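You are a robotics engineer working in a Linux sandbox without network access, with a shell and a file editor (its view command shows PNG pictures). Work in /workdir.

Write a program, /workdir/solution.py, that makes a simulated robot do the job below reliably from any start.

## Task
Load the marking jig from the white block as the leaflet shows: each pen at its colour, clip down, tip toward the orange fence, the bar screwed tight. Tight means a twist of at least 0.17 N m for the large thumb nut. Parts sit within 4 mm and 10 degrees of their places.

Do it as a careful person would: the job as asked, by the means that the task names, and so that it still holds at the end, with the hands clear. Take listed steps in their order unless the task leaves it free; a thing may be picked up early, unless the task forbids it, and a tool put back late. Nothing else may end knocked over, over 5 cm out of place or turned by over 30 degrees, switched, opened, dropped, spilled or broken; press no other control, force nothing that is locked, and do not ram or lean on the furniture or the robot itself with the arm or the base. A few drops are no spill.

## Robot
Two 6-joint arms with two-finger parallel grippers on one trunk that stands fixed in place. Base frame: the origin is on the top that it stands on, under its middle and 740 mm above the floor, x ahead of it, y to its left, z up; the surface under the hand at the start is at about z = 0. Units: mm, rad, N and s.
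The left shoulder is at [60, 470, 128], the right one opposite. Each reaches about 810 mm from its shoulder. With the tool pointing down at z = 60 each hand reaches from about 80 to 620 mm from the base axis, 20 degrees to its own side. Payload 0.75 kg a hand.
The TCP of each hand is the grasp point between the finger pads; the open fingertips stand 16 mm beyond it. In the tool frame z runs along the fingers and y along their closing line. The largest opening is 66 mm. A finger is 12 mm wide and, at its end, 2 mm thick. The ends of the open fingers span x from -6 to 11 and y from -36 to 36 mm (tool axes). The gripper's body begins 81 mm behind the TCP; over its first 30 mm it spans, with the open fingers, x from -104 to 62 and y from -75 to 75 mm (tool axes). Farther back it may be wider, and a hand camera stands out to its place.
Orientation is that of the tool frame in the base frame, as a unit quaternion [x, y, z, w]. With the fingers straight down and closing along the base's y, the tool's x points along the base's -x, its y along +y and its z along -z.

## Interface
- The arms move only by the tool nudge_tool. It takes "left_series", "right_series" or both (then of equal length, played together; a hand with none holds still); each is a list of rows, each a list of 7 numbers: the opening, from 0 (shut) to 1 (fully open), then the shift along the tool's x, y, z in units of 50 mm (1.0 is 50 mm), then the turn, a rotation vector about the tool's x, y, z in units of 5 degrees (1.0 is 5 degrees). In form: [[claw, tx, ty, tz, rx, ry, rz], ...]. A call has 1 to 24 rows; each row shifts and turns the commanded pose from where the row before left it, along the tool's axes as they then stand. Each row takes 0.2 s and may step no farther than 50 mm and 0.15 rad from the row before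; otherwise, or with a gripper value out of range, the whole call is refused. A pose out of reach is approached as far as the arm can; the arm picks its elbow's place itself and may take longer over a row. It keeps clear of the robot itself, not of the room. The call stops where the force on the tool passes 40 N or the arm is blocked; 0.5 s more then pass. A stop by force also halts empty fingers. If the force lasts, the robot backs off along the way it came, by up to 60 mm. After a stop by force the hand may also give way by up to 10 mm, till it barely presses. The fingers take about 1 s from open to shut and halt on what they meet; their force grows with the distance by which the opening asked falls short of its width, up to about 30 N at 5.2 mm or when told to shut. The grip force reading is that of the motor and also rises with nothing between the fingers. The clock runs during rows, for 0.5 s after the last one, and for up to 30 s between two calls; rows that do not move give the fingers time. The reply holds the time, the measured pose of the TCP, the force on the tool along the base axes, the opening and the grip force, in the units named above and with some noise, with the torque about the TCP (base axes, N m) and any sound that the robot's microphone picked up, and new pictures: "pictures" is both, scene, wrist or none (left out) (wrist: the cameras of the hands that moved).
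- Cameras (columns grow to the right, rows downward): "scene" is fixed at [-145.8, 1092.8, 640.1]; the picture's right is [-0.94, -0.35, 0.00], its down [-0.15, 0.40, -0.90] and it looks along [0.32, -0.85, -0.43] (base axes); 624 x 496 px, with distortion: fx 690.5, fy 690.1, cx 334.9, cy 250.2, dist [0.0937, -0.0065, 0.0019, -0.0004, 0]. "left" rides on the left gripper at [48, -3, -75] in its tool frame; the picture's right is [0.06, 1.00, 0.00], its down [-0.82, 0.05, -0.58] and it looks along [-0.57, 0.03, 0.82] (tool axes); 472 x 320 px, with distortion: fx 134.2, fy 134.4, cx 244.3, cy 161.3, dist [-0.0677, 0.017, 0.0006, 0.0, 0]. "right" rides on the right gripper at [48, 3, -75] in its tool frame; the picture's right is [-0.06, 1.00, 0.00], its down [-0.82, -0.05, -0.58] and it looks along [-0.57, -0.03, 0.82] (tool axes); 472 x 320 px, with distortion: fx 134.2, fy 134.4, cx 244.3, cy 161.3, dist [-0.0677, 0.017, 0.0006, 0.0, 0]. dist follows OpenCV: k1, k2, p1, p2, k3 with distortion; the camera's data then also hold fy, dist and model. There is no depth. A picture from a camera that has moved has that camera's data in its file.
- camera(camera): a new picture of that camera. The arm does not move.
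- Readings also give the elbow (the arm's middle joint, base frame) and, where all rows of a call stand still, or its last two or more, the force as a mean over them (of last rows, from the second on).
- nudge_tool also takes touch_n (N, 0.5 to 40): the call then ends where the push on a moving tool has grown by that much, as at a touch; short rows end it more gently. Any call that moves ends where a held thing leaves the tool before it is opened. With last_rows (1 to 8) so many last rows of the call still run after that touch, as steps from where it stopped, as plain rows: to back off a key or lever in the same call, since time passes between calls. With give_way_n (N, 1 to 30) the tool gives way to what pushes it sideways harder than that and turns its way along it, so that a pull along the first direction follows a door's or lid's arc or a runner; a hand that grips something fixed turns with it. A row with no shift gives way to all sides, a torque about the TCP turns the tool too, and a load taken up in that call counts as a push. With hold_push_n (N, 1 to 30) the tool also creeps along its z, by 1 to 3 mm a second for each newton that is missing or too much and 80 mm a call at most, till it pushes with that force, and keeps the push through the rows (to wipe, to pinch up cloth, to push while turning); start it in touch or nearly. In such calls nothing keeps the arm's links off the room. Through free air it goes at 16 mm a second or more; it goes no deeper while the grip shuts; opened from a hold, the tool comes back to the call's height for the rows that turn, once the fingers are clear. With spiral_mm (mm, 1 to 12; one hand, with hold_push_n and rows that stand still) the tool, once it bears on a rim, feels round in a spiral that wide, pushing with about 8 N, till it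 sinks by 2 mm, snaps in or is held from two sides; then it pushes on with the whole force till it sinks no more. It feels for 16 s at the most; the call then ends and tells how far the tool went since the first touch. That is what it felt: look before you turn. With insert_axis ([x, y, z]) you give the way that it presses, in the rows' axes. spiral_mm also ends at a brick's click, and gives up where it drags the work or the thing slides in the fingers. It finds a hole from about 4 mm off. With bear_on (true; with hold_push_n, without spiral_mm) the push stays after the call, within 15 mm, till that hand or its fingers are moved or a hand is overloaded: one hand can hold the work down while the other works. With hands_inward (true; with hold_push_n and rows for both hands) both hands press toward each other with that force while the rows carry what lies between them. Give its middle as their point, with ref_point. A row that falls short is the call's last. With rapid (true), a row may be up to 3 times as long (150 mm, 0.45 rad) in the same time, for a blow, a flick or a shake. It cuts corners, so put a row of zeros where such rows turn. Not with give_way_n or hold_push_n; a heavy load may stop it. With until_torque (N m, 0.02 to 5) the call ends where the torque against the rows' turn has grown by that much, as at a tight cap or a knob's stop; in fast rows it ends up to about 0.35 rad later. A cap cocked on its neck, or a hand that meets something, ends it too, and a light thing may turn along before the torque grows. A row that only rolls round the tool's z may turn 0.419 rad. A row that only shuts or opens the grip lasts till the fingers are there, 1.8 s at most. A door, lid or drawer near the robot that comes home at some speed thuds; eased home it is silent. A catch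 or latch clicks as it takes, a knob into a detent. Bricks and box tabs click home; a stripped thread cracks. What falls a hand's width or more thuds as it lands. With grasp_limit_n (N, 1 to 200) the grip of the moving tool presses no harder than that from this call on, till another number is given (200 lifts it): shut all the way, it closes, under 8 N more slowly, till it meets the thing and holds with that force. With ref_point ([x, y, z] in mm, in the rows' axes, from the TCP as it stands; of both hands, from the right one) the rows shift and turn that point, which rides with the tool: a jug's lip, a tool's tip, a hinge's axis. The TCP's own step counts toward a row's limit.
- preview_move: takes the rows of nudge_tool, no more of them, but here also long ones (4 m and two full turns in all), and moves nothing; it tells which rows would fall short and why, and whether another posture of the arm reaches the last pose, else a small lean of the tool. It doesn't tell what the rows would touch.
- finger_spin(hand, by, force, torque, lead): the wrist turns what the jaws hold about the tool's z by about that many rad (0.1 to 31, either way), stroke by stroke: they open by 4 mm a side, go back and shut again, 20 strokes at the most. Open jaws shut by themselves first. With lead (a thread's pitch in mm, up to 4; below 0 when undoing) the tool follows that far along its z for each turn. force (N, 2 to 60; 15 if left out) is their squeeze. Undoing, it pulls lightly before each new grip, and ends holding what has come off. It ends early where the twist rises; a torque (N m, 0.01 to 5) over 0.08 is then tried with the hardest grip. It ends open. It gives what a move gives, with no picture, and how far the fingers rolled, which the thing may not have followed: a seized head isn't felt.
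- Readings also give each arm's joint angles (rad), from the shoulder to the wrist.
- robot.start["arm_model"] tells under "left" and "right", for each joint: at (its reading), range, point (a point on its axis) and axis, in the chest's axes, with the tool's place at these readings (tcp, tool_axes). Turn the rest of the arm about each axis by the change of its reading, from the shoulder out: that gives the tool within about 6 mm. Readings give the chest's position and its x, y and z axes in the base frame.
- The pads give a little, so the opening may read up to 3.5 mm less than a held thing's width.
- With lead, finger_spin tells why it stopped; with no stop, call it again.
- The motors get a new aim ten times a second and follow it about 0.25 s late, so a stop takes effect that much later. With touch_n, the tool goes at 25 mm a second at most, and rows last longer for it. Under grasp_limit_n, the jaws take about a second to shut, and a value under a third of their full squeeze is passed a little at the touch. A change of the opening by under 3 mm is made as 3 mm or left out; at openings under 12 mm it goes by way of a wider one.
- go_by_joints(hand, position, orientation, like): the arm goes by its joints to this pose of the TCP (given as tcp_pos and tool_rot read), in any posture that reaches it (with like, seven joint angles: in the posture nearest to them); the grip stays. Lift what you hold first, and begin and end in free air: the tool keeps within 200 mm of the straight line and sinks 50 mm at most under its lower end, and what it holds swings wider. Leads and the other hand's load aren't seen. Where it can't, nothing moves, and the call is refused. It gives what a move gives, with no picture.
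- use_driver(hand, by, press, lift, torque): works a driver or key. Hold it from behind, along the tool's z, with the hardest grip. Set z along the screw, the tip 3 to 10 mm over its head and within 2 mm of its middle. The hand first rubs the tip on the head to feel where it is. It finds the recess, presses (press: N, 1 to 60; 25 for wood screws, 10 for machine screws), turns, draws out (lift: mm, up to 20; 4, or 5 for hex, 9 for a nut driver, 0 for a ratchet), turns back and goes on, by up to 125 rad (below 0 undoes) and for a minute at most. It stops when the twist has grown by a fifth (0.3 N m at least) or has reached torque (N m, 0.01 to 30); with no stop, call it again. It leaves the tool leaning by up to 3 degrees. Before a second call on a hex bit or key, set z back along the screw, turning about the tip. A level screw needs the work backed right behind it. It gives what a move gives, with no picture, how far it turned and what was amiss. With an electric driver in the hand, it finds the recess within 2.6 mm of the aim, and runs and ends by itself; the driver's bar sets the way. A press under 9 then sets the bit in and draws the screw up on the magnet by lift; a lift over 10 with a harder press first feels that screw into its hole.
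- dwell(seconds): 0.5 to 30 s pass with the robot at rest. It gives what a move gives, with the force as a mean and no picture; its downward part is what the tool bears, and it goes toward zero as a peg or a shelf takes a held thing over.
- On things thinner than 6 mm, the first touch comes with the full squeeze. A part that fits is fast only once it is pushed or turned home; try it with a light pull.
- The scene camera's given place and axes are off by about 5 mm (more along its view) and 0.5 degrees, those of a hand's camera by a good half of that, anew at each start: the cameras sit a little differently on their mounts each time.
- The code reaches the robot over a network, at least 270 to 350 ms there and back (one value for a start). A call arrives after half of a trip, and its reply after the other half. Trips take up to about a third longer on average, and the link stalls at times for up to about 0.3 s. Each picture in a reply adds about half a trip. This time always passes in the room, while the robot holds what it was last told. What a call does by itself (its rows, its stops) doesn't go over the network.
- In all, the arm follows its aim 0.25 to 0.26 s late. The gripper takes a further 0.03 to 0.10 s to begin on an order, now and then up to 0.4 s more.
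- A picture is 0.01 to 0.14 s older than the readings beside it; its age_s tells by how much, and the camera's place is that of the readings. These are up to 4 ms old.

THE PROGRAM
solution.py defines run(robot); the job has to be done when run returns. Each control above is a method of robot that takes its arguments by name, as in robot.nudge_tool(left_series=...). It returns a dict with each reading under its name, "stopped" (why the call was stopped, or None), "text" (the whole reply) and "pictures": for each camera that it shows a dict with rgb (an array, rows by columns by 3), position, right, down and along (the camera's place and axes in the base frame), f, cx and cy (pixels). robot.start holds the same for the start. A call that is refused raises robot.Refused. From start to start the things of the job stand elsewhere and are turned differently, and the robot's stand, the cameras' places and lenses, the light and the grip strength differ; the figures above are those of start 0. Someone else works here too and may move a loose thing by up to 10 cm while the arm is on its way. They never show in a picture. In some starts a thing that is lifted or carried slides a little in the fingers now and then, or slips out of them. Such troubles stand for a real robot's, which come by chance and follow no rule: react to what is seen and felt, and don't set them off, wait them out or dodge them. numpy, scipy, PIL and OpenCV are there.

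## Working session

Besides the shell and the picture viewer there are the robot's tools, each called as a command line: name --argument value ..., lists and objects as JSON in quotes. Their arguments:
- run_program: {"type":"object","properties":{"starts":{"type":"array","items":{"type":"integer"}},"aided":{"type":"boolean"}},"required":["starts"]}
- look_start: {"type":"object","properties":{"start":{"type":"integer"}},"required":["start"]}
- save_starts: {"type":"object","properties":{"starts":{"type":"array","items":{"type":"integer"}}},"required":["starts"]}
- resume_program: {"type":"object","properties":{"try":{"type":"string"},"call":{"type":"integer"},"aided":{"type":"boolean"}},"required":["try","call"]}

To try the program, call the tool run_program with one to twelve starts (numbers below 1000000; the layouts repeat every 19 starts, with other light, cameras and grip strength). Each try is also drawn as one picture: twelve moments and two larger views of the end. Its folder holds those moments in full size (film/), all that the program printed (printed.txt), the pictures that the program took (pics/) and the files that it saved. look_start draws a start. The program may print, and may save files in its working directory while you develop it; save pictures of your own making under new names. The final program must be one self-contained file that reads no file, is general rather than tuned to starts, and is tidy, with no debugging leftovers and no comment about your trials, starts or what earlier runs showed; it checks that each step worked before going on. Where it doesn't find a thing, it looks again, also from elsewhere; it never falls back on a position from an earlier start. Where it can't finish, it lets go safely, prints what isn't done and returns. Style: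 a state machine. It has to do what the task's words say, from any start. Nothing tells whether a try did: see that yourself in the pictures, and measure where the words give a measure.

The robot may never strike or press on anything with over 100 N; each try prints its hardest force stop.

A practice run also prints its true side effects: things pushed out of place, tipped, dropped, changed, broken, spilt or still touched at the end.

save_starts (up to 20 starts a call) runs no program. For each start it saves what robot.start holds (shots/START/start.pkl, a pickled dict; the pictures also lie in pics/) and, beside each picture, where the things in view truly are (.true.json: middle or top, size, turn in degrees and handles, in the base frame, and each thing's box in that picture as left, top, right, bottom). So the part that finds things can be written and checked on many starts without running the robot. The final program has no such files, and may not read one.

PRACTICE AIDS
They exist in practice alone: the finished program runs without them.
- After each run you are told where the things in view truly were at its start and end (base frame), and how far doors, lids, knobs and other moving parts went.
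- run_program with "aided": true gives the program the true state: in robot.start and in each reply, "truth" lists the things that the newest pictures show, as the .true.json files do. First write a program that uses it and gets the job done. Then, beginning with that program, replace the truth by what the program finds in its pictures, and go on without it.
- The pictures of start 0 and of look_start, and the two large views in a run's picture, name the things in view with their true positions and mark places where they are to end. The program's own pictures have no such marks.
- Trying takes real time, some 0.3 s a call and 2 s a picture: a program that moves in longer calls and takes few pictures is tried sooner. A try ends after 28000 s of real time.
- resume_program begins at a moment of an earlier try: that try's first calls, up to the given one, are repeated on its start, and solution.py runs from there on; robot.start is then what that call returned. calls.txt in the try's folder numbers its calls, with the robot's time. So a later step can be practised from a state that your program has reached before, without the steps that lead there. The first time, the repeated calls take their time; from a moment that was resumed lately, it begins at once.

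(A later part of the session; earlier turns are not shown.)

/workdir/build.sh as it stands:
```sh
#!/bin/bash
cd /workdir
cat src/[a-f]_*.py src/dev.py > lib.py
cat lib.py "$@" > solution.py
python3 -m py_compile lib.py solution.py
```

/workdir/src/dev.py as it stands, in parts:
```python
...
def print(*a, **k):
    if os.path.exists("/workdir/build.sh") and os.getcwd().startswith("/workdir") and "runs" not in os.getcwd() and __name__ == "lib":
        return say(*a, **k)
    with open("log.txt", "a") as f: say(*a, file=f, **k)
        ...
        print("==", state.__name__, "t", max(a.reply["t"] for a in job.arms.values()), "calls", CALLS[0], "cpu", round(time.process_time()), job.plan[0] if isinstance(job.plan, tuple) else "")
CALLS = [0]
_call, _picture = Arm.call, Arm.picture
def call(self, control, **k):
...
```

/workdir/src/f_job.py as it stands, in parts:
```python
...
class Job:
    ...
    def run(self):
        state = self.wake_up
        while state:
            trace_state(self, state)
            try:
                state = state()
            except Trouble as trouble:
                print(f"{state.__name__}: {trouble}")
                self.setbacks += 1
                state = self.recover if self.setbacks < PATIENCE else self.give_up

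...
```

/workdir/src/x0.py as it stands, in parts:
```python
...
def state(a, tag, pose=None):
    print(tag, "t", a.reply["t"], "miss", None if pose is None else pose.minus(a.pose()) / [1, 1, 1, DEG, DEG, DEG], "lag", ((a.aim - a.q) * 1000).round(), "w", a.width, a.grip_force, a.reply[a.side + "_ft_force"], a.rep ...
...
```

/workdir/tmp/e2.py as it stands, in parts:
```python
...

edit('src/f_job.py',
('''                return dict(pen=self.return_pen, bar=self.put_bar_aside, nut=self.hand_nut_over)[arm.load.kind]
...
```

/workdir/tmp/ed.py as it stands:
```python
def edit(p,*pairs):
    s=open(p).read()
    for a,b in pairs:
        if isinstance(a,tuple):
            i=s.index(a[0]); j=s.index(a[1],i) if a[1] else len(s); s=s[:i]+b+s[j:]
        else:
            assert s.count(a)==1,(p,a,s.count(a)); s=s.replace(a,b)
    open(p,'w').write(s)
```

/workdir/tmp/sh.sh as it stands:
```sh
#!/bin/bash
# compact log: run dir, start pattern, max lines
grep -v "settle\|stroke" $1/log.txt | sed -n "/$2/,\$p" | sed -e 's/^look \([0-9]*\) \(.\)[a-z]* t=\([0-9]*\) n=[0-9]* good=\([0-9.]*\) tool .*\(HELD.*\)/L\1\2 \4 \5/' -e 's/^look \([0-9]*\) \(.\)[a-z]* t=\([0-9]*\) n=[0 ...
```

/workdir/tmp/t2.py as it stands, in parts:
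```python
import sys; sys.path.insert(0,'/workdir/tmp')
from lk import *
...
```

```bash
cd /workdir; sed -n 140,380p src/a_geometry.py
```

```text
        colours = cv2.remap(self.rgb, grid, None, cv2.INTER_CUBIC, borderMode=cv2.BORDER_REPLICATE)
        return colours.reshape(shape + (3,)), cv2.remap(self.mask, grid, None, cv2.INTER_NEAREST).reshape(shape)

    def hide(self, outline, margin=4):
        """Masks the inside of a closed outline in space."""
        outline = np.asarray(outline, float)
        share = np.linspace(0, 1, 8, endpoint=False)[:, None]
        points = outline[:, None] + share * (np.roll(outline, -1, 0) - outline)[:, None]
        polygon = [self.project(points.reshape(-1, 3)).round().astype(np.int32)]
        self.mask = self.mask.copy()
        cv2.fillPoly(self.mask, polygon, 0)
        cv2.polylines(self.mask, polygon, True, 0, 2 * margin)

    def hide_prism(self, prism, margin=4):
        local = self.pose.inner(prism.corners)
        if local[:, 2].min() > 1:
            hull = cv2.convexHull((local[:, :2] / local[:, 2:]).astype(np.float32), returnPoints=False)
            self.hide(prism.corners[hull[:, 0]], margin)


# ----------------------------------------------------------------------------- solid models

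PAINT = dict(table=(205, 198, 203), plate=(112, 108, 120), white=(250, 243, 238), orange=(225, 120, 45),
             blue=(50, 80, 180), red=(205, 45, 55), green=(45, 140, 70), black=(50, 47, 50),
             grey=(165, 160, 170), steel=(150, 145, 152), chrome=(200, 192, 190),
             brass=(175, 135, 62), bar=(90, 87, 95), hole=(12, 12, 12),
             yellow=(228, 185, 42))
UNSHADED = ("blue", "red", "green", "black", "grey", "chrome", "brass", "bar")


class Prism:
    """A convex polygon swept along a vector and scaled. Its edges are "all", "top" (the far face's) or "none"."""

    def __init__(self, base, sweep, paint, edges="all", taper=1.0):
        near = np.array(base, float)
        far, following = near + sweep + (taper - 1) * (near - near.mean(0)), np.roll(near, -1, 0)
        self.corners = np.vstack([near, far])
        normals = unit(np.vstack([np.cross(following - near, far - near), [np.cross(*(near[1:3] - near[0]))] * 2]))
        anchors = np.vstack([near, near[:1], far[:1]])
        self.normals = normals * np.sign(((anchors - self.corners.mean(0)) * normals).sum(1))[:, None]
        self.offsets = (self.normals * anchors).sum(1)
        self.paint = paint
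        lines = np.concatenate([np.stack(ends, 1) for ends in
                                ((far, np.roll(far, -1, 0)), (near, following), (near, far))])
        self.edges = lines[:dict(all=len(lines), top=len(near), none=0)[edges]]

    def placed(self, pose):
        other = copy.copy(self)
        other.corners, other.edges = pose.outer(self.corners), pose.outer(self.edges)
        other.normals = self.normals @ pose.R.T
        other.offsets = self.offsets + other.normals @ pose.p
        return other


def box(xs, ys, zs, paint, edges="all"):
    base = [(xs[i], ys[j], zs[0]) for i, j in ((0, 0), (1, 0), (1, 1), (0, 1))]
    return Prism(base, Z * (zs[1] - zs[0]), paint, edges)


def post(x, y, radius, zs, paint, edges="all", sides=12, taper=1.0):
    radius *= 2 / (1 + np.cos(np.pi / sides))
    base = [(x, y, zs[0]) + radius * heading(2 * np.pi * i / sides) for i in range(sides)]
    return Prism(base, Z * (zs[1] - zs[0]), paint, edges, taper)


class Edges:
    """Points on edges as a camera should see them, with the change of colour across each (0: any)."""

    def __init__(self, camera, points, directions, contrast=None):
        self.camera, self.points, self.contrast = camera, points, contrast
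        self.pixels = camera.project(points)
        self.along = unit(camera.project(points + 0.1 * unit(directions)) - self.pixels)
        self.across = self.along[:, ::-1] * (-1, 1)

    def subset(self, keep):
        other = copy.copy(self)
        for name in ("points", "pixels", "along", "across", "contrast"):
            setattr(other, name, getattr(self, name)[keep])
        return other

    def slopes(self, pivot):
        """How far each edge moves across itself as all points shift and turn about the pivot."""
        gradient = np.stack([((self.camera.project(self.points + 0.05 * axis) - self.pixels) * self.across).sum(1)
                             for axis in (X, Y, Z)], 1) / 0.05
        return np.c_[gradient, np.cross(self.points - pivot, gradient)]

    def responses(self, reach):
        """Offsets across the edges, half a pixel apart, and how well the picture steps there."""
        offsets = np.arange(-reach, reach + 0.1, 0.5)
        line = self.pixels[:, None] + offsets[:, None] * self.across[:, None]
        reads = [self.camera.read(line + k * self.along[:, None]) for k in (-1, 0, 1)]
        steps = gaussian_filter1d(sum(r[0] for r in reads) / 3, 1.2, axis=1, order=1, mode="nearest") * 2
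        signed = (steps * unit(self.contrast)[:, None]).sum(2)
        return offsets, np.where(self.contrast.any(1)[:, None], signed, np.linalg.norm(steps, axis=2)) / np.sqrt(3) * reads[1][1]


class Solids:
    """Prisms that hide one another; only those of `subject` give edges."""

    def __init__(self, subject, others=()):
        prisms = list(subject) + list(others)
        counts = [len(p.normals) for p in prisms]
        self.normals = np.vstack([p.normals for p in prisms]).astype(np.float32)
        self.offsets = np.concatenate([p.offsets for p in prisms]).astype(np.float32)
        self.first = np.cumsum([0] + counts[:-1])
        self.owner = np.repeat(np.arange(len(prisms)), counts)
        self.low, self.high = (np.array([end(p.corners, 0) for p in prisms]) for end in (np.min, np.max))
        shade = np.interp(self.normals[:, 2], [-1, 0, 0.7, 1], [0.4, 0.6, 0.88, 1])
        shade[np.array([p.paint in UNSHADED for p in prisms])[self.owner]] = 0.95
        self.colours = np.array([PAINT[p.paint] for p in prisms])[self.owner] * shade[:, None]
        self.lines = np.concatenate([p.edges for p in subject])
        self.line_owner = np.repeat(np.arange(len(subject)), [len(p.edges) for p in subject])

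    def cast(self, origin, rays):
        """For each ray the distance to the first prism, that prism and the face it meets."""
        slant = rays.astype(np.float32) @ self.normals.T
        slant[np.abs(slant) < 1e-7] = 1e-7
        reach = (self.offsets - origin.astype(np.float32) @ self.normals.T) / slant
        entries = np.where(slant < 0, reach, -1e9)
        enter = np.maximum.reduceat(entries, self.first, 1)
        leave = np.minimum.reduceat(np.where(slant > 0, reach, 1e9), self.first, 1)
        enter = np.where((enter <= leave) & (enter > 0), enter, 1e9)
        prism = enter.argmin(1)
        return enter.min(1), prism, np.where(self.owner == prism[:, None], entries, -2e9).argmax(1)

    def heights(self, places):
        """Height of the surface at each place; what stands higher than the block is left aside."""
        return np.maximum(50 - self.cast(places * (1, 1, 0) + 50 * Z, np.tile(-Z, (len(places), 1)))[0], 0)

    def clearance(self, points):
        """A lower bound of each point's distance from the prisms, 30 at most; below 0 inside one."""
        near = ((points.min(0) < self.high + 30) & (points.max(0) > self.low - 30)).all(1)[self.owner]
        first = np.flatnonzero(np.diff(self.owner[near], prepend=-1))
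        heights = self.normals[near] @ points.T.astype(np.float32) - self.offsets[near, None]
        return np.maximum.reduceat(heights, first).min(0, initial=30)

    def edges(self, camera, gap):
        """The visible edges that stand out, sampled about `gap` pixels apart."""
        eye = camera.pose.p
        starts, spans = self.lines[:, 0], self.lines[:, 1] - self.lines[:, 0]
        ranges = np.maximum(np.linalg.norm(starts + spans / 2 - eye, axis=1), 30)
        counts = np.minimum(np.linalg.norm(spans, axis=1) * camera.focal[0] / ranges / gap + 0.7, 80).astype(int)
        line = np.repeat(np.arange(len(counts)), counts)
        share = (np.arange(len(line)) - np.repeat(np.cumsum(counts) - counts, counts) + 0.5) / counts[line]
        points = starts[line] + share[:, None] * spans[line]
        pixels = camera.project(points)
        keep = (camera.read(pixels)[1] > 0) & (np.abs(pixels / camera.mask.shape[::-1] - 0.5) < 0.488).all(1)
        line, points = line[keep], points[keep]
        edges = Edges(camera, points, spans[line])
        ranges = np.linalg.norm(points - eye, axis=1)
        hits = [self.cast(eye, camera.rays(edges.pixels + k * edges.across)) for k in (-1.3, -0.15, 0.15, 1.3)]
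        own = [(prism == self.line_owner[line]) & (np.abs(far - ranges) < 3) for far, prism, _ in hits[1:3]]
        unhidden = np.minimum(hits[1][0], hits[2][0]) > ranges - 3
        colours = [self.colours[face] for _, _, face in hits]
        edges.contrast = colours[2] - colours[1]
        size = np.linalg.norm(edges.contrast, axis=1) / np.sqrt(3)
        even = np.maximum(np.abs(colours[0] - colours[1]), np.abs(colours[3] - colours[2])).max(1) < 0.4 * size
        return edges.subset((own[0] | own[1]) & unhidden & even & (size > 28)
                            & (np.maximum(hits[0][0], hits[3][0]) < 1e8))


class Match:
    """Finds the rigid step that lays model edges on a picture's edges.

    `sample(step, gap)` gives the edges after a step and the pivot that they turn about. The result is
    `step` with its covariance `cov`, the number of edge points `count` and the share `good` that fit.
    """

    def __init__(self, sample, prior, reach=0):
        self.step, self.cov, self.count, self.good = np.zeros(6), prior, 0, 0.0
        self.prior = prior
        if reach:
            self.search(*sample(self.step, 7), reach)
        for width in (3, 1.5, 1):
            self.refine(*sample(self.step, 4), width)

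    def search(self, edges, pivot, reach):
        """Random search over the prior, narrowing from blurred to sharp responses."""
        if len(edges.points) < 8:
            return
        slopes = edges.slopes(pivot)
        offsets, responses = edges.responses(reach)
        responses = np.clip(responses / 12, 0, 1)
        chance, cov = np.random.default_rng(0), self.prior
        for blur in (6, 4, 2.6, 1.6):
            ridges = (gaussian_filter1d(responses, blur, axis=1, mode="constant")
                      - 0.7 * gaussian_filter1d(responses, 3 * blur, axis=1, mode="constant"))
            steps = np.vstack([self.step, self.step + chance.normal(size=(3000, 6)) @ np.linalg.cholesky(cov).T])
            columns = np.clip(((steps @ slopes.T + reach) * 2).round().astype(int), 0, len(offsets) - 1)
            best = steps[np.argsort(-ridges[np.arange(len(slopes)), columns].mean(1))[:25]]
            self.step, cov = best[0], np.cov(best.T) + 1e-3 * self.prior

    def refine(self, edges, pivot, width):
        """Robust least squares on the strongest response near each edge point."""
        self.count, self.good = len(edges.points), 0.0
        if self.count < 8:
            return
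        slopes = edges.slopes(pivot)
        offsets, responses = edges.responses(7)
        inner = responses[:, 1:-1]
        peaks = np.sqrt(np.abs(inner)) * ((inner >= responses[:, :-2]) & (inner > responses[:, 2:]) & (inner > 3.5))
        rows, stiffness, step = np.arange(self.count), np.linalg.inv(self.prior), np.zeros(6)
        for _ in range(5):
            scores = peaks * np.exp(-0.5 * ((offsets[1:-1] - (slopes @ step)[:, None]) / width) ** 2)
            k = scores.argmax(1) + 1
            a, b, c = responses[rows, k - 1], responses[rows, k], responses[rows, k + 1]
            misses = offsets[k] + 0.25 * (a - c) / np.minimum(a - 2 * b + c, -1e-6) - slopes @ step
            weights = 4 * (scores.max(1) > 0) * np.clip(b / 15, 0, 1) / (1 + (misses / (0.35 * width)) ** 2)
            self.cov = np.linalg.inv((slopes.T * weights) @ slopes + stiffness)
            step += self.cov @ ((slopes.T * weights) @ misses - stiffness @ (self.step + step))
        self.step = self.step + step
        self.edges, self.fits = edges, (np.abs(misses) < 0.7) & (weights > 0)
        self.good = self.fits.mean()


def locate_camera(camera, sample, prior, reach):
    """Corrects the camera's pose by the edges that `sample(camera, gap)` gives."""
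    def view(step, gap):
        seen = camera.at(camera.pose.nudged(-step))
        return sample(seen, gap), seen.pose.p

    match = Match(view, prior, reach)
    return camera.at(camera.pose.nudged(-match.step)), match


def locate_thing(camera, shape, pose, others, prior, reach):
    """Corrects the pose of a thing of this shape that lies among other prisms."""
    def view(step, gap):
        place = pose.nudged(step)
        return Solids([p.placed(place) for p in shape], others).edges(camera, gap * 0.6), place.p

    match = Match(view, prior, reach)
    return pose.nudged(match.step), match
```

```bash
cd /workdir; python3 - <<'E'
import sys; sys.path.insert(0,'/workdir/tmp')
from ed import edit
edit('src/f_job.py',
("""            except Trouble as trouble:
                print(f"{state.__name__}: {trouble}")
                self.setbacks += 1
""","""            except (Trouble, ArithmeticError, LookupError, ValueError, cv2.error) as trouble:
                trace_trouble(trouble)
                print(f"{state.__name__}: {trouble}")
                self.setbacks += 1
"""))
edit('src/dev.py',("CALLS = [0]\n","""def trace_trouble(trouble):
    import traceback
    if not isinstance(trouble, Trouble): print("UNFORESEEN", traceback.format_exc())
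CALLS = [0]
"""))
E
./build.sh
```

```text
(no output)
```

run_program --starts '[101,103,104,105,106,107,108,109,110,111,112,113]' --aided true

```text
start 101: the program ran to its end; ended at 1238 s after 602 calls; force stops 0; side effects: none; picture: runs/036_start101/film.png
truly, at the start (base frame, mm): thick pen middle [301.0, 231.0, 76.0], turned 8.0 degrees; thick pen middle [259.0, 280.0, 76.0], turned -14.0 degrees; thick pen middle [385.0, 230.0, 76.0], turned 20.0 degrees; thick pen middle [385.0, 279.0, 76.0], turned 0.0 degrees; thick pen middle [259.0, 231.0, 76.0], turned -6.0 degrees; thick pen middle [301.0, 279.0, 76.0], turned 12.0 degrees; thick pen middle [427.0, 232.0, 76.0], turned -18.0 degrees; thick pen middle [343.0, 231.0, 76.0], turned 5.0 degrees; thick pen middle [427.0, 278.0, 76.0], turned 16.0 degrees; thick pen middle [343.0, 279.0, 76.0], turned -9.0 degrees; clamp bar middle [467.0, -4.0, 22.0], turned -89.0 degrees; large thumb nut middle [152.0, -278.0, 8.0], turned 91.0 degrees; large thumb nut middle [241.0, -184.0, 8.0], turned -145.0 degrees; leaflet middle [609.0, 71.0, 133.0], turned -85.0 degrees; ink refill middle [304.0, -386.0, 52.0], turned -90.0 degrees; ink refill middle [254.0, -386.0, 52.0], turned -90.0 degrees
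truly, at the end (base frame, mm): thick pen middle [312.0, 117.0, 27.0], turned -90.0 degrees; thick pen middle [314.0, 65.0, 27.0], turned -90.0 degrees; thick pen middle [313.0, 91.0, 27.0], turned -90.0 degrees; thick pen middle [314.0, 13.0, 27.0], turned -90.0 degrees; thick pen middle [313.0, 39.0, 27.0], turned 90.0 degrees; thick pen middle [313.0, -39.0, 27.0], turned -90.0 degrees; thick pen middle [313.0, -13.0, 27.0], turned -90.0 degrees; thick pen middle [312.0, -65.0, 27.0], turned -90.0 degrees; thick pen middle [312.0, -117.0, 27.0], turned -90.0 degrees; thick pen middle [313.0, -91.0, 27.0], turned 90.0 degrees; clamp bar middle [347.0, 0.0, 41.0], turned -90.0 degrees; large thumb nut middle [347.0, -147.0, 55.0], turned 71.0 degrees; large thumb nut middle [347.0, 147.0, 55.0], turned 61.0 degrees; ink refill middle [254.0, -386.0, 52.0], turned -90.0 degrees; ink refill middle [304.0, -386.0, 52.0], turned -90.0 degrees; ink refill middle [354.0, -386.0, 52.0], turned -90.0 degrees
lift_nut: the nut is no longer there
The jig is loaded.

start 103: the program ran to its end; ended at 1224 s after 568 calls; force stops 0; side effects: none; picture: runs/036_start103/film.png
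truly, at the start (base frame, mm): thick pen middle [251.0, 231.0, 76.0], turned 8.0 degrees; thick pen middle [209.0, 280.0, 76.0], turned -14.0 degrees; thick pen middle [335.0, 230.0, 76.0], turned 20.0 degrees; thick pen middle [335.0, 279.0, 76.0], turned 0.0 degrees; thick pen middle [209.0, 231.0, 76.0], turned -6.0 degrees; thick pen middle [251.0, 279.0, 76.0], turned 12.0 degrees; thick pen middle [377.0, 232.0, 76.0], turned -18.0 degrees; thick pen middle [293.0, 231.0, 76.0], turned 5.0 degrees; thick pen middle [377.0, 278.0, 76.0], turned 16.0 degrees; thick pen middle [293.0, 279.0, 76.0], turned -9.0 degrees; clamp bar middle [378.0, 17.0, 15.0], turned 95.0 degrees; large thumb nut middle [355.0, -283.0, 8.0], turned -174.0 degrees; large thumb nut middle [184.0, -273.0, 8.0], turned -99.0 degrees; pen grip middle [355.0, -445.0, 33.0], turned -70.0 degrees; ink refill middle [354.0, -386.0, 52.0], turned -90.0 degrees; pen grip middle [305.0, -445.0, 33.0], turned -90.0 degrees
truly, at the end (base frame, mm): thick pen middle [262.0, 117.0, 27.0], turned 90.0 degrees; thick pen middle [264.0, 65.0, 27.0], turned 90.0 degrees; thick pen middle [263.0, 91.0, 27.0], turned 90.0 degrees; thick pen middle [262.0, 13.0, 27.0], turned -90.0 degrees; thick pen middle [263.0, 39.0, 27.0], turned -90.0 degrees; thick pen middle [262.0, -39.0, 27.0], turned -90.0 degrees; thick pen middle [264.0, -13.0, 27.0], turned -90.0 degrees; thick pen middle [263.0, -65.0, 27.0], turned 90.0 degrees; thick pen middle [261.0, -117.0, 27.0], turned -90.0 degrees; thick pen middle [262.0, -91.0, 27.0], turned 90.0 degrees; clamp bar middle [296.0, 1.0, 41.0], turned 90.0 degrees; large thumb nut middle [297.0, -147.0, 55.0], turned 166.0 degrees; large thumb nut middle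 [297.0, 147.0, 55.0], turned 176.0 degrees; ink refill middle [204.0, -386.0, 52.0], turned -90.0 degrees; ink refill middle [254.0, -386.0, 52.0], turned -90.0 degrees; ink refill middle [304.0, -386.0, 52.0], turned -90.0 degrees
The jig is loaded.

start 104: the program ran to its end; ended at 1202 s after 565 calls; force stops 0; side effects: none; picture: runs/036_start104/film.png
truly, at the start (base frame, mm): thick pen middle [301.0, 231.0, 76.0], turned 8.0 degrees; thick pen middle [259.0, 280.0, 76.0], turned -14.0 degrees; thick pen middle [385.0, 230.0, 76.0], turned 20.0 degrees; thick pen middle [385.0, 279.0, 76.0], turned 0.0 degrees; thick pen middle [259.0, 231.0, 76.0], turned -6.0 degrees; thick pen middle [301.0, 279.0, 76.0], turned 12.0 degrees; thick pen middle [427.0, 232.0, 76.0], turned -18.0 degrees; thick pen middle [343.0, 231.0, 76.0], turned 5.0 degrees; thick pen middle [427.0, 278.0, 76.0], turned 16.0 degrees; thick pen middle [343.0, 279.0, 76.0], turned -9.0 degrees; clamp bar middle [460.0, 0.0, 22.0], turned -90.0 degrees; large thumb nut middle [120.0, -136.0, 8.0], turned 171.0 degrees; large thumb nut middle [135.0, -292.0, 8.0], turned -152.0 degrees; leaflet middle [588.0, -17.0, 133.0], turned -91.0 degrees; ink refill middle [304.0, -386.0, 52.0], turned -90.0 degrees; ink refill middle [254.0, -386.0, 52.0], turned -90.0 degrees
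truly, at the end (base frame, mm): thick pen middle [312.0, 117.0, 27.0], turned 90.0 degrees; thick pen middle [313.0, 65.0, 27.0], turned 90.0 degrees; thick pen middle [312.0, 91.0, 27.0], turned -90.0 degrees; thick pen middle [312.0, 13.0, 27.0], turned 90.0 degrees; thick pen middle [313.0, 39.0, 27.0], turned -90.0 degrees; thick pen middle [311.0, -39.0, 27.0], turned -90.0 degrees; thick pen middle [313.0, -13.0, 27.0], turned -90.0 degrees; thick pen middle [312.0, -65.0, 27.0], turned 90.0 degrees; thick pen middle [312.0, -117.0, 27.0], turned 90.0 degrees; thick pen middle [313.0, -91.0, 27.0], turned 90.0 degrees; clamp bar middle [346.0, 0.0, 41.0], turned -90.0 degrees; large thumb nut middle [347.0, 147.0, 55.0], turned -1.0 degrees; large thumb nut middle [347.0, -147.0, 55.0], turned -172.0 degrees; ink refill middle [254.0, -386.0, 52.0], turned -90.0 degrees; ink refill middle [304.0, -386.0, 52.0], turned -90.0 degrees; ink refill middle [354.0, -386.0, 52.0], turned -90.0 degrees
The jig is loaded.

start 105: the program ran to its end; ended at 1152 s after 548 calls; force stops 0; side effects: none; picture: runs/036_start105/film.png
truly, at the start (base frame, mm): thick pen middle [301.0, 281.0, 76.0], turned 8.0 degrees; thick pen middle [259.0, 330.0, 76.0], turned -14.0 degrees; thick pen middle [385.0, 280.0, 76.0], turned 20.0 degrees; thick pen middle [385.0, 329.0, 76.0], turned 0.0 degrees; thick pen middle [259.0, 281.0, 76.0], turned -6.0 degrees; thick pen middle [301.0, 329.0, 76.0], turned 12.0 degrees; thick pen middle [427.0, 282.0, 76.0], turned -18.0 degrees; thick pen middle [343.0, 281.0, 76.0], turned 5.0 degrees; thick pen middle [427.0, 328.0, 76.0], turned 16.0 degrees; thick pen middle [343.0, 329.0, 76.0], turned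 -9.0 degrees; clamp bar middle [495.0, -64.0, 6.0], turned 90.0 degrees; large thumb nut middle [420.0, 100.0, 8.0], turned -38.0 degrees; pen grip middle [405.0, -395.0, 33.0], turned -70.0 degrees; pen grip middle [355.0, -395.0, 33.0], turned -90.0 degrees; ink refill middle [404.0, -336.0, 52.0], turned -90.0 degrees; ink refill middle [354.0, -336.0, 52.0], turned -90.0 degrees
truly, at the end (base frame, mm): thick pen middle [313.0, 167.0, 27.0], turned -90.0 degrees; thick pen middle [312.0, 115.0, 27.0], turned 90.0 degrees; thick pen middle [312.0, 141.0, 27.0], turned -90.0 degrees; thick pen middle [312.0, 63.0, 27.0], turned 90.0 degrees; thick pen middle [312.0, 89.0, 27.0], turned 90.0 degrees; thick pen middle [312.0, 11.0, 27.0], turned 90.0 degrees; thick pen middle [312.0, 37.0, 27.0], turned -90.0 degrees; thick pen middle [312.0, -15.0, 27.0], turned 90.0 degrees; thick pen middle [313.0, -67.0, 27.0], turned 90.0 degrees; thick pen middle [312.0, -41.0, 27.0], turned -90.0 degrees; clamp bar middle [348.0, 50.0, 41.0], turned 90.0 degrees; large thumb nut middle [347.0, -97.0, 55.0], turned -133.0 degrees; large thumb nut middle [347.0, 197.0, 55.0], turned -61.0 degrees; ink refill middle [254.0, -336.0, 52.0], turned -90.0 degrees; ink refill middle [304.0, -336.0, 52.0], turned -90.0 degrees; ink refill middle [354.0, -336.0, 52.0], turned -90.0 degrees
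The jig is loaded.

start 106: the program ran to its end; ended at 1209 s after 593 calls; force stops 0; side effects: none; picture: runs/036_start106/film.png
truly, at the start (base frame, mm): thick pen middle [301.0, 231.0, 76.0], turned 8.0 degrees; thick pen middle [259.0, 280.0, 76.0], turned -14.0 degrees; thick pen middle [385.0, 230.0, 76.0], turned 20.0 degrees; thick pen middle [385.0, 279.0, 76.0], turned 0.0 degrees; thick pen middle [259.0, 231.0, 76.0], turned -6.0 degrees; thick pen middle [301.0, 279.0, 76.0], turned 12.0 degrees; thick pen middle [427.0, 232.0, 76.0], turned -18.0 degrees; thick pen middle [343.0, 231.0, 76.0], turned 5.0 degrees; thick pen middle [427.0, 279.0, 76.0], turned 16.0 degrees; thick pen middle [343.0, 280.0, 76.0], turned -9.0 degrees; clamp bar middle [460.0, 0.0, 22.0], turned -90.0 degrees; large thumb nut middle [166.0, 106.0, 8.0], turned 107.0 degrees; large thumb nut middle [411.0, -169.0, 8.0], turned -38.0 degrees; leaflet middle [615.0, 104.0, 133.0], turned -91.0 degrees; ink refill middle [304.0, -386.0, 52.0], turned -90.0 degrees; ink refill middle [254.0, -386.0, 52.0], turned -90.0 degrees
truly, at the end (base frame, mm): thick pen middle [313.0, 117.0, 27.0], turned 90.0 degrees; thick pen middle [313.0, 65.0, 27.0], turned -90.0 degrees; thick pen middle [312.0, 91.0, 27.0], turned -90.0 degrees; thick pen middle [313.0, 13.0, 27.0], turned 90.0 degrees; thick pen middle [312.0, 39.0, 27.0], turned -90.0 degrees; thick pen middle [312.0, -39.0, 27.0], turned 90.0 degrees; thick pen middle [313.0, -13.0, 27.0], turned -90.0 degrees; thick pen middle [312.0, -65.0, 27.0], turned -90.0 degrees; thick pen middle [313.0, -117.0, 27.0], turned -90.0 degrees; thick pen middle [312.0, -91.0, 27.0], turned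 -90.0 degrees; clamp bar middle [348.0, 1.0, 41.0], turned -90.0 degrees; large thumb nut middle [347.0, 147.0, 55.0], turned 74.0 degrees; large thumb nut middle [347.0, -147.0, 55.0], turned -63.0 degrees; ink refill middle [254.0, -386.0, 52.0], turned -90.0 degrees; ink refill middle [304.0, -386.0, 52.0], turned -90.0 degrees; ink refill middle [354.0, -386.0, 52.0], turned -90.0 degrees
lift_nut: the nut is no longer there
The jig is loaded.

start 107: the program ran to its end; ended at 1237 s after 562 calls; force stops 0; side effects: none; picture: runs/036_start107/film.png
truly, at the start (base frame, mm): thick pen middle [251.0, 231.0, 76.0], turned 8.0 degrees; thick pen middle [209.0, 280.0, 76.0], turned -14.0 degrees; thick pen middle [335.0, 230.0, 76.0], turned 20.0 degrees; thick pen middle [335.0, 279.0, 76.0], turned 0.0 degrees; thick pen middle [209.0, 231.0, 76.0], turned -6.0 degrees; thick pen middle [251.0, 279.0, 76.0], turned 12.0 degrees; thick pen middle [377.0, 232.0, 76.0], turned -18.0 degrees; thick pen middle [293.0, 231.0, 76.0], turned 5.0 degrees; thick pen middle [377.0, 278.0, 76.0], turned 16.0 degrees; thick pen middle [293.0, 279.0, 76.0], turned -9.0 degrees; clamp bar middle [429.0, -112.0, 22.0], turned -91.0 degrees; large thumb nut middle [15.0, -86.0, 8.0], turned -17.0 degrees; large thumb nut middle [104.0, 39.0, 8.0], turned -96.0 degrees; pen grip middle [355.0, -445.0, 33.0], turned -70.0 degrees; ink refill middle [354.0, -386.0, 52.0], turned -90.0 degrees; pen grip middle [305.0, -445.0, 33.0], turned -90.0 degrees
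truly, at the end (base frame, mm): thick pen middle [262.0, 117.0, 27.0], turned -90.0 degrees; thick pen middle [263.0, 65.0, 27.0], turned 90.0 degrees; thick pen middle [263.0, 91.0, 27.0], turned 90.0 degrees; thick pen middle [263.0, 13.0, 27.0], turned -90.0 degrees; thick pen middle [263.0, 39.0, 27.0], turned -90.0 degrees; thick pen middle [264.0, -39.0, 27.0], turned 90.0 degrees; thick pen middle [263.0, -13.0, 27.0], turned -90.0 degrees; thick pen middle [263.0, -65.0, 27.0], turned -90.0 degrees; thick pen middle [264.0, -117.0, 27.0], turned -90.0 degrees; thick pen middle [264.0, -91.0, 27.0], turned -90.0 degrees; clamp bar middle [297.0, 0.0, 41.0], turned -90.0 degrees; large thumb nut middle [297.0, -147.0, 55.0], turned -55.0 degrees; large thumb nut middle [297.0, 147.0, 55.0], turned -103.0 degrees; ink refill middle [254.0, -386.0, 52.0], turned -90.0 degrees; ink refill middle [304.0, -386.0, 52.0], turned -90.0 degrees; pen grip middle [205.0, -445.0, 33.0], turned -80.0 degrees
The jig is loaded.

start 108: the program ran to its end; ended at 1380 s after 666 calls; force stops 0; side effects: none; picture: runs/036_start108/film.png
truly, at the start (base frame, mm): thick pen middle [301.0, 231.0, 76.0], turned 8.0 degrees; thick pen middle [259.0, 280.0, 76.0], turned -14.0 degrees; thick pen middle [385.0, 230.0, 76.0], turned 20.0 degrees; thick pen middle [385.0, 279.0, 76.0], turned 0.0 degrees; thick pen middle [259.0, 231.0, 76.0], turned -6.0 degrees; thick pen middle [301.0, 279.0, 76.0], turned 12.0 degrees; thick pen middle [427.0, 232.0, 76.0], turned -18.0 degrees; thick pen middle [343.0, 231.0, 76.0], turned 5.0 degrees; thick pen middle [427.0, 279.0, 76.0], turned 16.0 degrees; thick pen middle [343.0, 280.0, 76.0], turned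 -9.0 degrees; clamp bar middle [460.0, 0.0, 22.0], turned -90.0 degrees; large thumb nut middle [449.0, -262.0, 8.0], turned 58.0 degrees; large thumb nut middle [91.0, -237.0, 8.0], turned 84.0 degrees; leaflet middle [606.0, -22.0, 133.0], turned -88.0 degrees; ink refill middle [304.0, -386.0, 52.0], turned -90.0 degrees; ink refill middle [254.0, -386.0, 52.0], turned -90.0 degrees
truly, at the end (base frame, mm): thick pen middle [312.0, 117.0, 27.0], turned -90.0 degrees; thick pen middle [313.0, 65.0, 27.0], turned -90.0 degrees; thick pen middle [313.0, 91.0, 27.0], turned 90.0 degrees; thick pen middle [313.0, 13.0, 27.0], turned -90.0 degrees; thick pen middle [313.0, 39.0, 27.0], turned 90.0 degrees; thick pen middle [314.0, -39.0, 27.0], turned -90.0 degrees; thick pen middle [314.0, -13.0, 27.0], turned 90.0 degrees; thick pen middle [311.0, -65.0, 27.0], turned 90.0 degrees; thick pen middle [314.0, -117.0, 27.0], turned -90.0 degrees; thick pen middle [313.0, -91.0, 27.0], turned 90.0 degrees; clamp bar middle [348.0, 1.0, 41.0], turned -90.0 degrees; large thumb nut middle [528.0, -322.0, 8.0], turned 59.0 degrees; large thumb nut middle [347.0, -147.0, 55.0], turned 61.0 degrees; ink refill middle [254.0, -386.0, 52.0], turned -90.0 degrees; ink refill middle [304.0, -386.0, 52.0], turned -90.0 degrees; ink refill middle [354.0, -386.0, 52.0], turned -90.0 degrees
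lift_nut: the nut is no longer there
survey: nothing new was found on the table
survey: nothing new was found on the table
survey: nothing new was found on the table
survey: nothing new was found on the table
survey: nothing new was found on the table
survey: nothing new was found on the table
Not done: the left nut

start 109: the program ran to its end; ended at 1209 s after 570 calls; force stops 0; side effects: none; picture: runs/036_start109/film.png
truly, at the start (base frame, mm): thick pen middle [301.0, 231.0, 76.0], turned 8.0 degrees; thick pen middle [259.0, 280.0, 76.0], turned -14.0 degrees; thick pen middle [385.0, 230.0, 76.0], turned 20.0 degrees; thick pen middle [385.0, 279.0, 76.0], turned 0.0 degrees; thick pen middle [259.0, 231.0, 76.0], turned -6.0 degrees; thick pen middle [301.0, 279.0, 76.0], turned 12.0 degrees; thick pen middle [427.0, 232.0, 76.0], turned -18.0 degrees; thick pen middle [343.0, 231.0, 76.0], turned 5.0 degrees; thick pen middle [427.0, 279.0, 76.0], turned 16.0 degrees; thick pen middle [343.0, 280.0, 76.0], turned -9.0 degrees; clamp bar middle [460.0, 0.0, 22.0], turned -90.0 degrees; large thumb nut middle [178.0, -192.0, 8.0], turned -41.0 degrees; large thumb nut middle [247.0, -297.0, 8.0], turned -171.0 degrees; leaflet middle [609.0, 6.0, 133.0], turned -86.0 degrees; ink refill middle [304.0, -386.0, 52.0], turned -90.0 degrees; ink refill middle [254.0, -386.0, 52.0], turned -90.0 degrees
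truly, at the end (base frame, mm): thick pen middle [313.0, 117.0, 27.0], turned -90.0 degrees; thick pen middle [312.0, 65.0, 27.0], turned -90.0 degrees; thick pen middle [313.0, 91.0, 27.0], turned 90.0 degrees; thick pen middle [313.0, 13.0, 27.0], turned -90.0 degrees; thick pen middle [314.0, 39.0, 27.0], turned -90.0 degrees; thick pen middle [314.0, -39.0, 27.0], turned 90.0 degrees; thick pen middle [313.0, -13.0, 27.0], turned -90.0 degrees; thick pen middle [312.0, -65.0, 27.0], turned -90.0 degrees; thick pen middle [314.0, -117.0, 27.0], turned -90.0 degrees; thick pen middle [313.0, -91.0, 27.0], turned 90.0 degrees; clamp bar middle [347.0, 0.0, 41.0], turned -90.0 degrees; large thumb nut middle [347.0, 147.0, 55.0], turned 118.0 degrees; large thumb nut middle [347.0, -147.0, 55.0], turned 167.0 degrees; ink refill middle [254.0, -386.0, 52.0], turned -90.0 degrees; ink refill middle [304.0, -386.0, 52.0], turned -90.0 degrees; ink refill middle [354.0, -386.0, 52.0], turned -90.0 degrees
The jig is loaded.

start 110: the program ran to its end; ended at 610 s after 297 calls; force stops 0; side effects: none; picture: runs/036_start110/film.png
truly, at the start (base frame, mm): thick pen middle [301.0, 231.0, 76.0], turned 8.0 degrees; thick pen middle [259.0, 280.0, 76.0], turned -14.0 degrees; thick pen middle [385.0, 230.0, 76.0], turned 20.0 degrees; thick pen middle [385.0, 279.0, 76.0], turned 0.0 degrees; thick pen middle [259.0, 231.0, 76.0], turned -6.0 degrees; thick pen middle [301.0, 279.0, 76.0], turned 12.0 degrees; thick pen middle [427.0, 232.0, 76.0], turned -18.0 degrees; thick pen middle [343.0, 231.0, 76.0], turned 5.0 degrees; thick pen middle [427.0, 278.0, 76.0], turned 16.0 degrees; thick pen middle [343.0, 279.0, 76.0], turned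 -9.0 degrees; clamp bar middle [448.0, 48.0, 22.0], turned -96.0 degrees; large thumb nut middle [191.0, -94.0, 8.0], turned 44.0 degrees; large thumb nut middle [116.0, -291.0, 8.0], turned -1.0 degrees; pen grip middle [405.0, -445.0, 33.0], turned -70.0 degrees; ink refill middle [404.0, -386.0, 52.0], turned -90.0 degrees; pen grip middle [355.0, -445.0, 33.0], turned -90.0 degrees
truly, at the end (base frame, mm): thick pen middle [304.0, 233.0, 76.0], turned -101.0 degrees; thick pen middle [312.0, 65.0, 27.0], turned -90.0 degrees; thick pen middle [316.0, 435.0, 5.0], turned -72.0 degrees; thick pen middle [385.0, 279.0, 76.0], turned 0.0 degrees; thick pen middle [259.0, 231.0, 76.0], turned -6.0 degrees; thick pen middle [301.0, 279.0, 76.0], turned 12.0 degrees; thick pen middle [427.0, 232.0, 76.0], turned -18.0 degrees; thick pen middle [343.0, 231.0, 76.0], turned 5.0 degrees; thick pen middle [427.0, 278.0, 76.0], turned 16.0 degrees; thick pen middle [343.0, 279.0, 76.0], turned -9.0 degrees; clamp bar middle [448.0, 48.0, 22.0], turned -96.0 degrees; large thumb nut middle [191.0, -94.0, 8.0], turned 44.0 degrees; large thumb nut middle [116.0, -291.0, 8.0], turned -1.0 degrees; pen grip middle [255.0, -445.0, 33.0], turned -80.0 degrees; pen grip middle [305.0, -445.0, 33.0], turned -60.0 degrees; ink refill middle [404.0, -386.0, 52.0], turned -90.0 degrees
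lay_pen: the pen does not lie right in slot 2
lift_stray: the place of the blue pen is not clear
lift_stray: the place of the blue pen is not clear
turn_pen: the left fingers shut to 0.0 mm instead of 10.5
turn_pen: the left fingers shut to 0.6 mm instead of 10.5
chest position: [0.2, -0.1, 128.2]
chest axes: [[1.0, 0.0, 0.0], [0.0, 1.0, 0.0], [0.0, 0.0, 1.0]]
Not done: slot 1, slot 2, slot 4, slot 5, slot 6, slot 7, slot 8, slot 9, slot 10, the bar, the right nut, the left nut

start 111: the program ran to its end; ended at 1197 s after 559 calls; force stops 0; side effects: none; picture: runs/036_start111/film.png
truly, at the start (base frame, mm): thick pen middle [301.0, 231.0, 76.0], turned 8.0 degrees; thick pen middle [259.0, 280.0, 76.0], turned -14.0 degrees; thick pen middle [385.0, 230.0, 76.0], turned 20.0 degrees; thick pen middle [385.0, 279.0, 76.0], turned 0.0 degrees; thick pen middle [259.0, 231.0, 76.0], turned -6.0 degrees; thick pen middle [301.0, 279.0, 76.0], turned 12.0 degrees; thick pen middle [427.0, 232.0, 76.0], turned -18.0 degrees; thick pen middle [343.0, 231.0, 76.0], turned 5.0 degrees; thick pen middle [427.0, 278.0, 76.0], turned 16.0 degrees; thick pen middle [343.0, 279.0, 76.0], turned -9.0 degrees; clamp bar middle [441.0, -26.0, 15.0], turned -104.0 degrees; large thumb nut middle [308.0, -294.0, 8.0], turned 17.0 degrees; large thumb nut middle [136.0, -274.0, 8.0], turned -45.0 degrees; pen grip middle [405.0, -445.0, 33.0], turned -70.0 degrees; ink refill middle [404.0, -386.0, 52.0], turned -90.0 degrees; pen grip middle [355.0, -445.0, 33.0], turned -90.0 degrees
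truly, at the end (base frame, mm): thick pen middle [313.0, 117.0, 27.0], turned -90.0 degrees; thick pen middle [314.0, 65.0, 27.0], turned 90.0 degrees; thick pen middle [312.0, 91.0, 27.0], turned 90.0 degrees; thick pen middle [313.0, 13.0, 27.0], turned -90.0 degrees; thick pen middle [313.0, 39.0, 27.0], turned 90.0 degrees; thick pen middle [313.0, -39.0, 27.0], turned 90.0 degrees; thick pen middle [312.0, -13.0, 27.0], turned -90.0 degrees; thick pen middle [312.0, -65.0, 27.0], turned -90.0 degrees; thick pen middle [313.0, -117.0, 27.0], turned -90.0 degrees; thick pen middle [312.0, -91.0, 27.0], turned -90.0 degrees; clamp bar middle [347.0, 0.0, 41.0], turned -90.0 degrees; large thumb nut middle [347.0, -147.0, 55.0], turned -6.0 degrees; large thumb nut middle [347.0, 147.0, 55.0], turned 145.0 degrees; ink refill middle [254.0, -386.0, 52.0], turned -90.0 degrees; ink refill middle [304.0, -386.0, 52.0], turned -90.0 degrees; ink refill middle [354.0, -386.0, 52.0], turned -90.0 degrees
The jig is loaded.

start 112: the program ran to its end; ended at 1320 s after 621 calls; force stops 0; side effects: none; picture: runs/036_start112/film.png
truly, at the start (base frame, mm): thick pen middle [301.0, 231.0, 76.0], turned 8.0 degrees; thick pen middle [259.0, 280.0, 76.0], turned -14.0 degrees; thick pen middle [385.0, 230.0, 76.0], turned 20.0 degrees; thick pen middle [385.0, 279.0, 76.0], turned 0.0 degrees; thick pen middle [259.0, 231.0, 76.0], turned -6.0 degrees; thick pen middle [301.0, 279.0, 76.0], turned 12.0 degrees; thick pen middle [427.0, 232.0, 76.0], turned -18.0 degrees; thick pen middle [343.0, 231.0, 76.0], turned 5.0 degrees; thick pen middle [427.0, 278.0, 76.0], turned 16.0 degrees; thick pen middle [343.0, 279.0, 76.0], turned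 -9.0 degrees; clamp bar middle [460.0, 0.0, 22.0], turned -90.0 degrees; large thumb nut middle [421.0, -193.0, 8.0], turned 173.0 degrees; large thumb nut middle [335.0, -181.0, 13.0], turned 165.0 degrees; leaflet middle [605.0, 75.0, 133.0], turned -95.0 degrees; ink refill middle [354.0, -386.0, 52.0], turned -90.0 degrees; ink refill middle [304.0, -386.0, 52.0], turned -90.0 degrees
truly, at the end (base frame, mm): thick pen middle [313.0, 117.0, 27.0], turned -90.0 degrees; thick pen middle [312.0, 65.0, 27.0], turned 90.0 degrees; thick pen middle [312.0, 91.0, 27.0], turned -90.0 degrees; thick pen middle [313.0, 13.0, 27.0], turned -90.0 degrees; thick pen middle [314.0, 39.0, 27.0], turned 90.0 degrees; thick pen middle [313.0, -39.0, 27.0], turned -90.0 degrees; thick pen middle [314.0, -13.0, 27.0], turned -90.0 degrees; thick pen middle [314.0, -65.0, 27.0], turned 90.0 degrees; thick pen middle [314.0, -117.0, 27.0], turned -90.0 degrees; thick pen middle [314.0, -91.0, 27.0], turned 90.0 degrees; clamp bar middle [346.0, 0.0, 41.0], turned -90.0 degrees; large thumb nut middle [347.0, 147.0, 55.0], turned 145.0 degrees; large thumb nut middle [347.0, -147.0, 55.0], turned -28.0 degrees; ink refill middle [254.0, -386.0, 52.0], turned -90.0 degrees; ink refill middle [304.0, -386.0, 52.0], turned -90.0 degrees; ink refill middle [354.0, -386.0, 52.0], turned -90.0 degrees
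set_nut: the nut has slid in the fingers
The jig is loaded.

start 113: the program ran to its end; ended at 1174 s after 556 calls; force stops 0; side effects: none; picture: runs/036_start113/film.png
truly, at the start (base frame, mm): thick pen middle [301.0, 231.0, 76.0], turned 8.0 degrees; thick pen middle [259.0, 280.0, 76.0], turned -14.0 degrees; thick pen middle [385.0, 230.0, 76.0], turned 20.0 degrees; thick pen middle [385.0, 279.0, 76.0], turned 0.0 degrees; thick pen middle [259.0, 231.0, 76.0], turned -6.0 degrees; thick pen middle [301.0, 279.0, 76.0], turned 12.0 degrees; thick pen middle [427.0, 232.0, 76.0], turned -18.0 degrees; thick pen middle [343.0, 231.0, 76.0], turned 5.0 degrees; thick pen middle [427.0, 278.0, 76.0], turned 16.0 degrees; thick pen middle [343.0, 279.0, 76.0], turned -9.0 degrees; clamp bar middle [460.0, 0.0, 22.0], turned -90.0 degrees; large thumb nut middle [157.0, -77.0, 8.0], turned -111.0 degrees; large thumb nut middle [191.0, -202.0, 8.0], turned 109.0 degrees; leaflet middle [588.0, 26.0, 133.0], turned -90.0 degrees; ink refill middle [304.0, -386.0, 52.0], turned -90.0 degrees; ink refill middle [254.0, -386.0, 52.0], turned -90.0 degrees
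truly, at the end (base frame, mm): thick pen middle [313.0, 117.0, 27.0], turned 90.0 degrees; thick pen middle [313.0, 65.0, 27.0], turned -90.0 degrees; thick pen middle [313.0, 91.0, 27.0], turned 90.0 degrees; thick pen middle [313.0, 13.0, 27.0], turned -90.0 degrees; thick pen middle [312.0, 39.0, 27.0], turned 90.0 degrees; thick pen middle [312.0, -39.0, 27.0], turned -90.0 degrees; thick pen middle [311.0, -13.0, 27.0], turned -90.0 degrees; thick pen middle [313.0, -65.0, 27.0], turned -90.0 degrees; thick pen middle [313.0, -117.0, 27.0], turned 90.0 degrees; thick pen middle [312.0, -91.0, 27.0], turned 90.0 degrees; clamp bar middle [347.0, 1.0, 41.0], turned -90.0 degrees; large thumb nut middle [347.0, 147.0, 55.0], turned -130.0 degrees; large thumb nut middle [347.0, -147.0, 55.0], turned 84.0 degrees; ink refill middle [254.0, -386.0, 52.0], turned -90.0 degrees; pen grip middle [255.0, -445.0, 33.0], turned -80.0 degrees; pen grip middle [305.0, -445.0, 33.0], turned -60.0 degrees
The jig is loaded.
```

```bash
cd /workdir; tmp/sh.sh runs/036_start110 "== turn_pen" 230
```

```text
== turn_pen t 68.1 2|L11l 0.93| top 5 165 0.69 0.06 [ 0.25 0.25 134. ] 0.97|L12l 0.94| top 5 277 0.77 0.07 [ 0.25 1. 134. ] 0.95|L13l 0.92| top 5 266 0.65 0.07 [ 0. 0.75 134. ] 0.98
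== lift_pen t 115.4 2|L14l 0.71|L15l 0.71
== lay_pen t 131.2 2|L16l 0.84 HELD pen [-2.83 -0.34 5.16] tilt 89 yaw -79.0| hold [-0.03 -0. 3.33] 0.1 0.8|L17l 0.85 HELD pen [-0.78 -0.62 1.72] tilt 89 yaw -82.0| hold [0.2 0. 0.05] -0.6 0.82|L18l 0.87| seat 2 [ 0.51 0.58 1.55 -0. 0.1 -0.27] 0.83 blue blue
== turn_pen t 150.1 1|L19l 0.88| top 3 200 0.43 0.03 [ 0. 0.5 134. ] 0.98|L20l 0.88|L21l 0.89| top 3 79 0.38 0.07 [ 3. 4. 134.] 0.99
== lift_pen t 184.2 1|L22l 0.86|L23l 0.87
== lay_pen t 199.0 1|L24l 0.84 HELD pen [-2.71 0.54 3.39] tilt 92 yaw 94.0| hold [ 0.36 -0. 1.79] 0.7 0.7|L25l 0.86 HELD pen [-1.13 1.07 1.8 ] tilt 91 yaw 93.0| hold [-0.46 -0. -0.27] 1.2 0.8|L26l 0.85| seat 1 [ 0.95 1.69 2.56 0. 1.23 -2.02] 0.68 blue blue|L27l 0.86| seat 1 [ 0.53 1.73 2.38 0. 0.61 -2.24] 0.72 blue blue|L28l 0.84| seat 1 [ 0.77 1.63 2.43 0. 0.94 -2.2 ] 0.74 blue blue|lay_pen: the pen does not lie right in slot 2
== recover t 231.1 1
== lift_stray t 244.4 1| stray plan left [1. 0. 0.52 0. 0.5 ] 26.0|L29l 0.82| pen blue [np.float64(0.81), np.float64(0.74)] [314.75 92.81 31.77] [ 0.99 -0.04 -0.15] blue| stray plan left [1. 0. 0.52 0. 0.5 ] 26.0|L30l 0.83| pen blue [np.float64(0.7), np.float64(0.72)] [309.11 93.01 30.42] [-0.99 0.04 0.11] blue| stray plan left [1. 0. 0.52 0. 0.5 ] 26.0|L31l 0.86| pen blue [np.float64(0.72), np.float64(0.74)] [313.57 92.6 30.3 ] [ 1. -0.04 -0.07] blue|lift_stray: the place of the blue pen is not clear
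== recover t 267.4 1
== search_pens t 277.9 1|L32l 0.87|L33l 0.91|L34l 0.80| stripe 0.92 [310.39 95.1 20. ] 178| stripe 0.08 [438.2 155.26 20. ] 14|L35l 0.82| stripe 0.87 [311.51 91.82 20. ] 178| stripe 0.07 [311.64 201.35 20. ] 0| pen blue [np.float64(0.78), np.float64(0.75)] [306.43 92.9 31.88] [-1. 0.04 -0.03] blue
== lift_stray t 297.5 1| stray plan left [1. 0. 0.52 0. 0.5 ] 26.0|L36l 0.82| pen blue [np.float64(0.7), np.float64(0.72)] [298.4 93.05 28.45] [ 0.99 -0.06 -0.09] blue| stray plan left [1. 0. 0.52 0. 0.5 ] 26.0|L37l 0.84| pen blue [np.float64(0.68), np.float64(0.75)] [307.62 92.96 29.93] [-1. 0.04 0.02] blue| stray plan left [1. 0. 0.52 0. 0.5 ] 26.0|L38l 0.83| pen blue [np.float64(0.8), np.float64(0.67)] [305.77 92.83 31.52] [-0.99 0.04 -0.09] blue|lift_stray: the place of the blue pen is not clear
== recover t 321.8 1
== search_pens t 332.2 1|L39l 0.88|L40l 0.91|L41l 0.82| stripe 0.91 [309.21 92.87 20. ] 178| stripe 0.09 [302.39 335.21 20. ] 86|L42l 0.82| stripe 0.88 [311.93 92.54 20. ] 178| stripe 0.07 [246.48 83.69 20. ] 94| pen blue [np.float64(0.78), np.float64(0.78)] [313.37 92.56 30.22] [ 1. -0.04 -0.07] blue
== lift_stray t 349.1 1| stray plan left [1. 0. 0.52 0. 0.5 ] 26.0|L43l 0.80| pen blue [np.float64(0.68), np.float64(0.72)] [306.5 92.85 30.46] [-1. 0.03 -0.05] blue| stray plan left [1. 0. 0.52 0. 0.5 ] 26.0|L44l 0.81| pen blue [np.float64(0.75), np.float64(0.7)] [308.98 92.89 31.86] [-0.99 0.04 0.12] blue| stray plan left [1. 0. 0.52 0. 0.5 ] 26.0|L45l 0.86| pen blue [np.float64(0.75), np.float64(0.73)] [308.86 92.66 30.88] [-0.99 0.04 0.1 ] blue
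== return_pen t 383.6 1|L46l 0.87 HELD pen [-3.2 -1.72 -2.19] tilt 88 yaw 85.0| hold [ 3.22 0. -0.83] -6.5 0.74|L47l 0.67 HELD pen [-7.67 -1.48 -2.03] tilt 177 yaw 56.0| hold [ 0.31 -0. 0.18] -0.6 0.67
== turn_pen t 411.8 1|L48l 0.92|L49l 0.92|L50l 0.94| top 5 349 0.24 0.19 [ 7.5 -1.75 134. ] 0.57|L51l 0.91| top 5 351 0.61 0.34 [ 8.5 -2.75 134. ] 0.75|L52l 0.91| top 5 352 0.88 0.49 [ 8.5 -2.75 134. ] 0.61|L53l 0.89| top 5 353 0.97 0.57 [ 8.25 -3.5 134. ] 0.52|turn_pen: the left fingers shut to 0.0 mm instead of 10.5
== recover t 451.1 1
== turn_pen t 459.7 1|L54l 0.91|L55l 0.92|L56l 0.93| top 5 80 0.14 0.13 [ 5. 1. 134.] 0.66|L57l 0.89| top 5 81 0.22 0.15 [ 6. 1.25 134. ] 0.62|L58l 0.87|L59l 0.84| top 5 43 0.24 0.18 [ 7. 4.25 134. ] 0.67|L60l 0.86| top 5 43 0.21 0.01 [ 6. 5.25 134. ] 0.61|turn_pen: the left fingers shut to 0.6 mm instead of 10.5
== recover t 499.3 1| SOUND 507.1 low a turn about the tool's z of: [3.491, -2.443]|chest position: [0.2, -0.1, 128.2]|chest axes: [[1.0, 0.0, 0.0], [0.0, 1.0, 0.0], [0.0, 0.0, 1.0]]|heard: thud
== turn_pen t 508.4 1|L61l 0.93|turn_pen: there is no pen in hole 5
== recover t 511.7 1
== turn_pen t 520.7 1|L62l 0.82| top 1 188 0.67 0.03 [ 0.25 0.5 134. ] 0.98|L63l 0.82| top 1 80 0.58 0.02 [ 0. -0.25 134. ] 0.98
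== lift_pen t 546.0 1|L64l 0.87|L65l 0.77
== lay_pen t 561.9 1|lay_pen: the left hand finds no clear way to [298. 91. 66.]
== recover t 561.9 1
== return_pen t 570.2 1|L66l 0.76 HELD pen [-1.11 0.13 1.11] tilt 1 yaw -99.0| hold [ 0.83 -0. -0.56] -0.2 0.73|return_pen: the left hand finds no clear way to [261. 285. 145.]
== recover t 570.2 1
== return_pen t 578.7 1|L67l 0.76 HELD pen [-0.72 0.36 1.36] tilt 1 yaw -99.0| hold [ 0.88 -0. -0.61] -0.2 0.75|return_pen: the left hand finds no clear way to [261. 285. 145.]
== recover t 578.7 1
== put_pen_aside t 588.4 1|put_pen_aside: the left hand finds no clear way to [121. 200. 45.]
== give_up t 588.4 1|Not done: slot 1, slot 2, slot 4, slot 5, slot 6, slot 7, slot 8, slot 9, slot 10, the bar, the right nut, the left nut|
```

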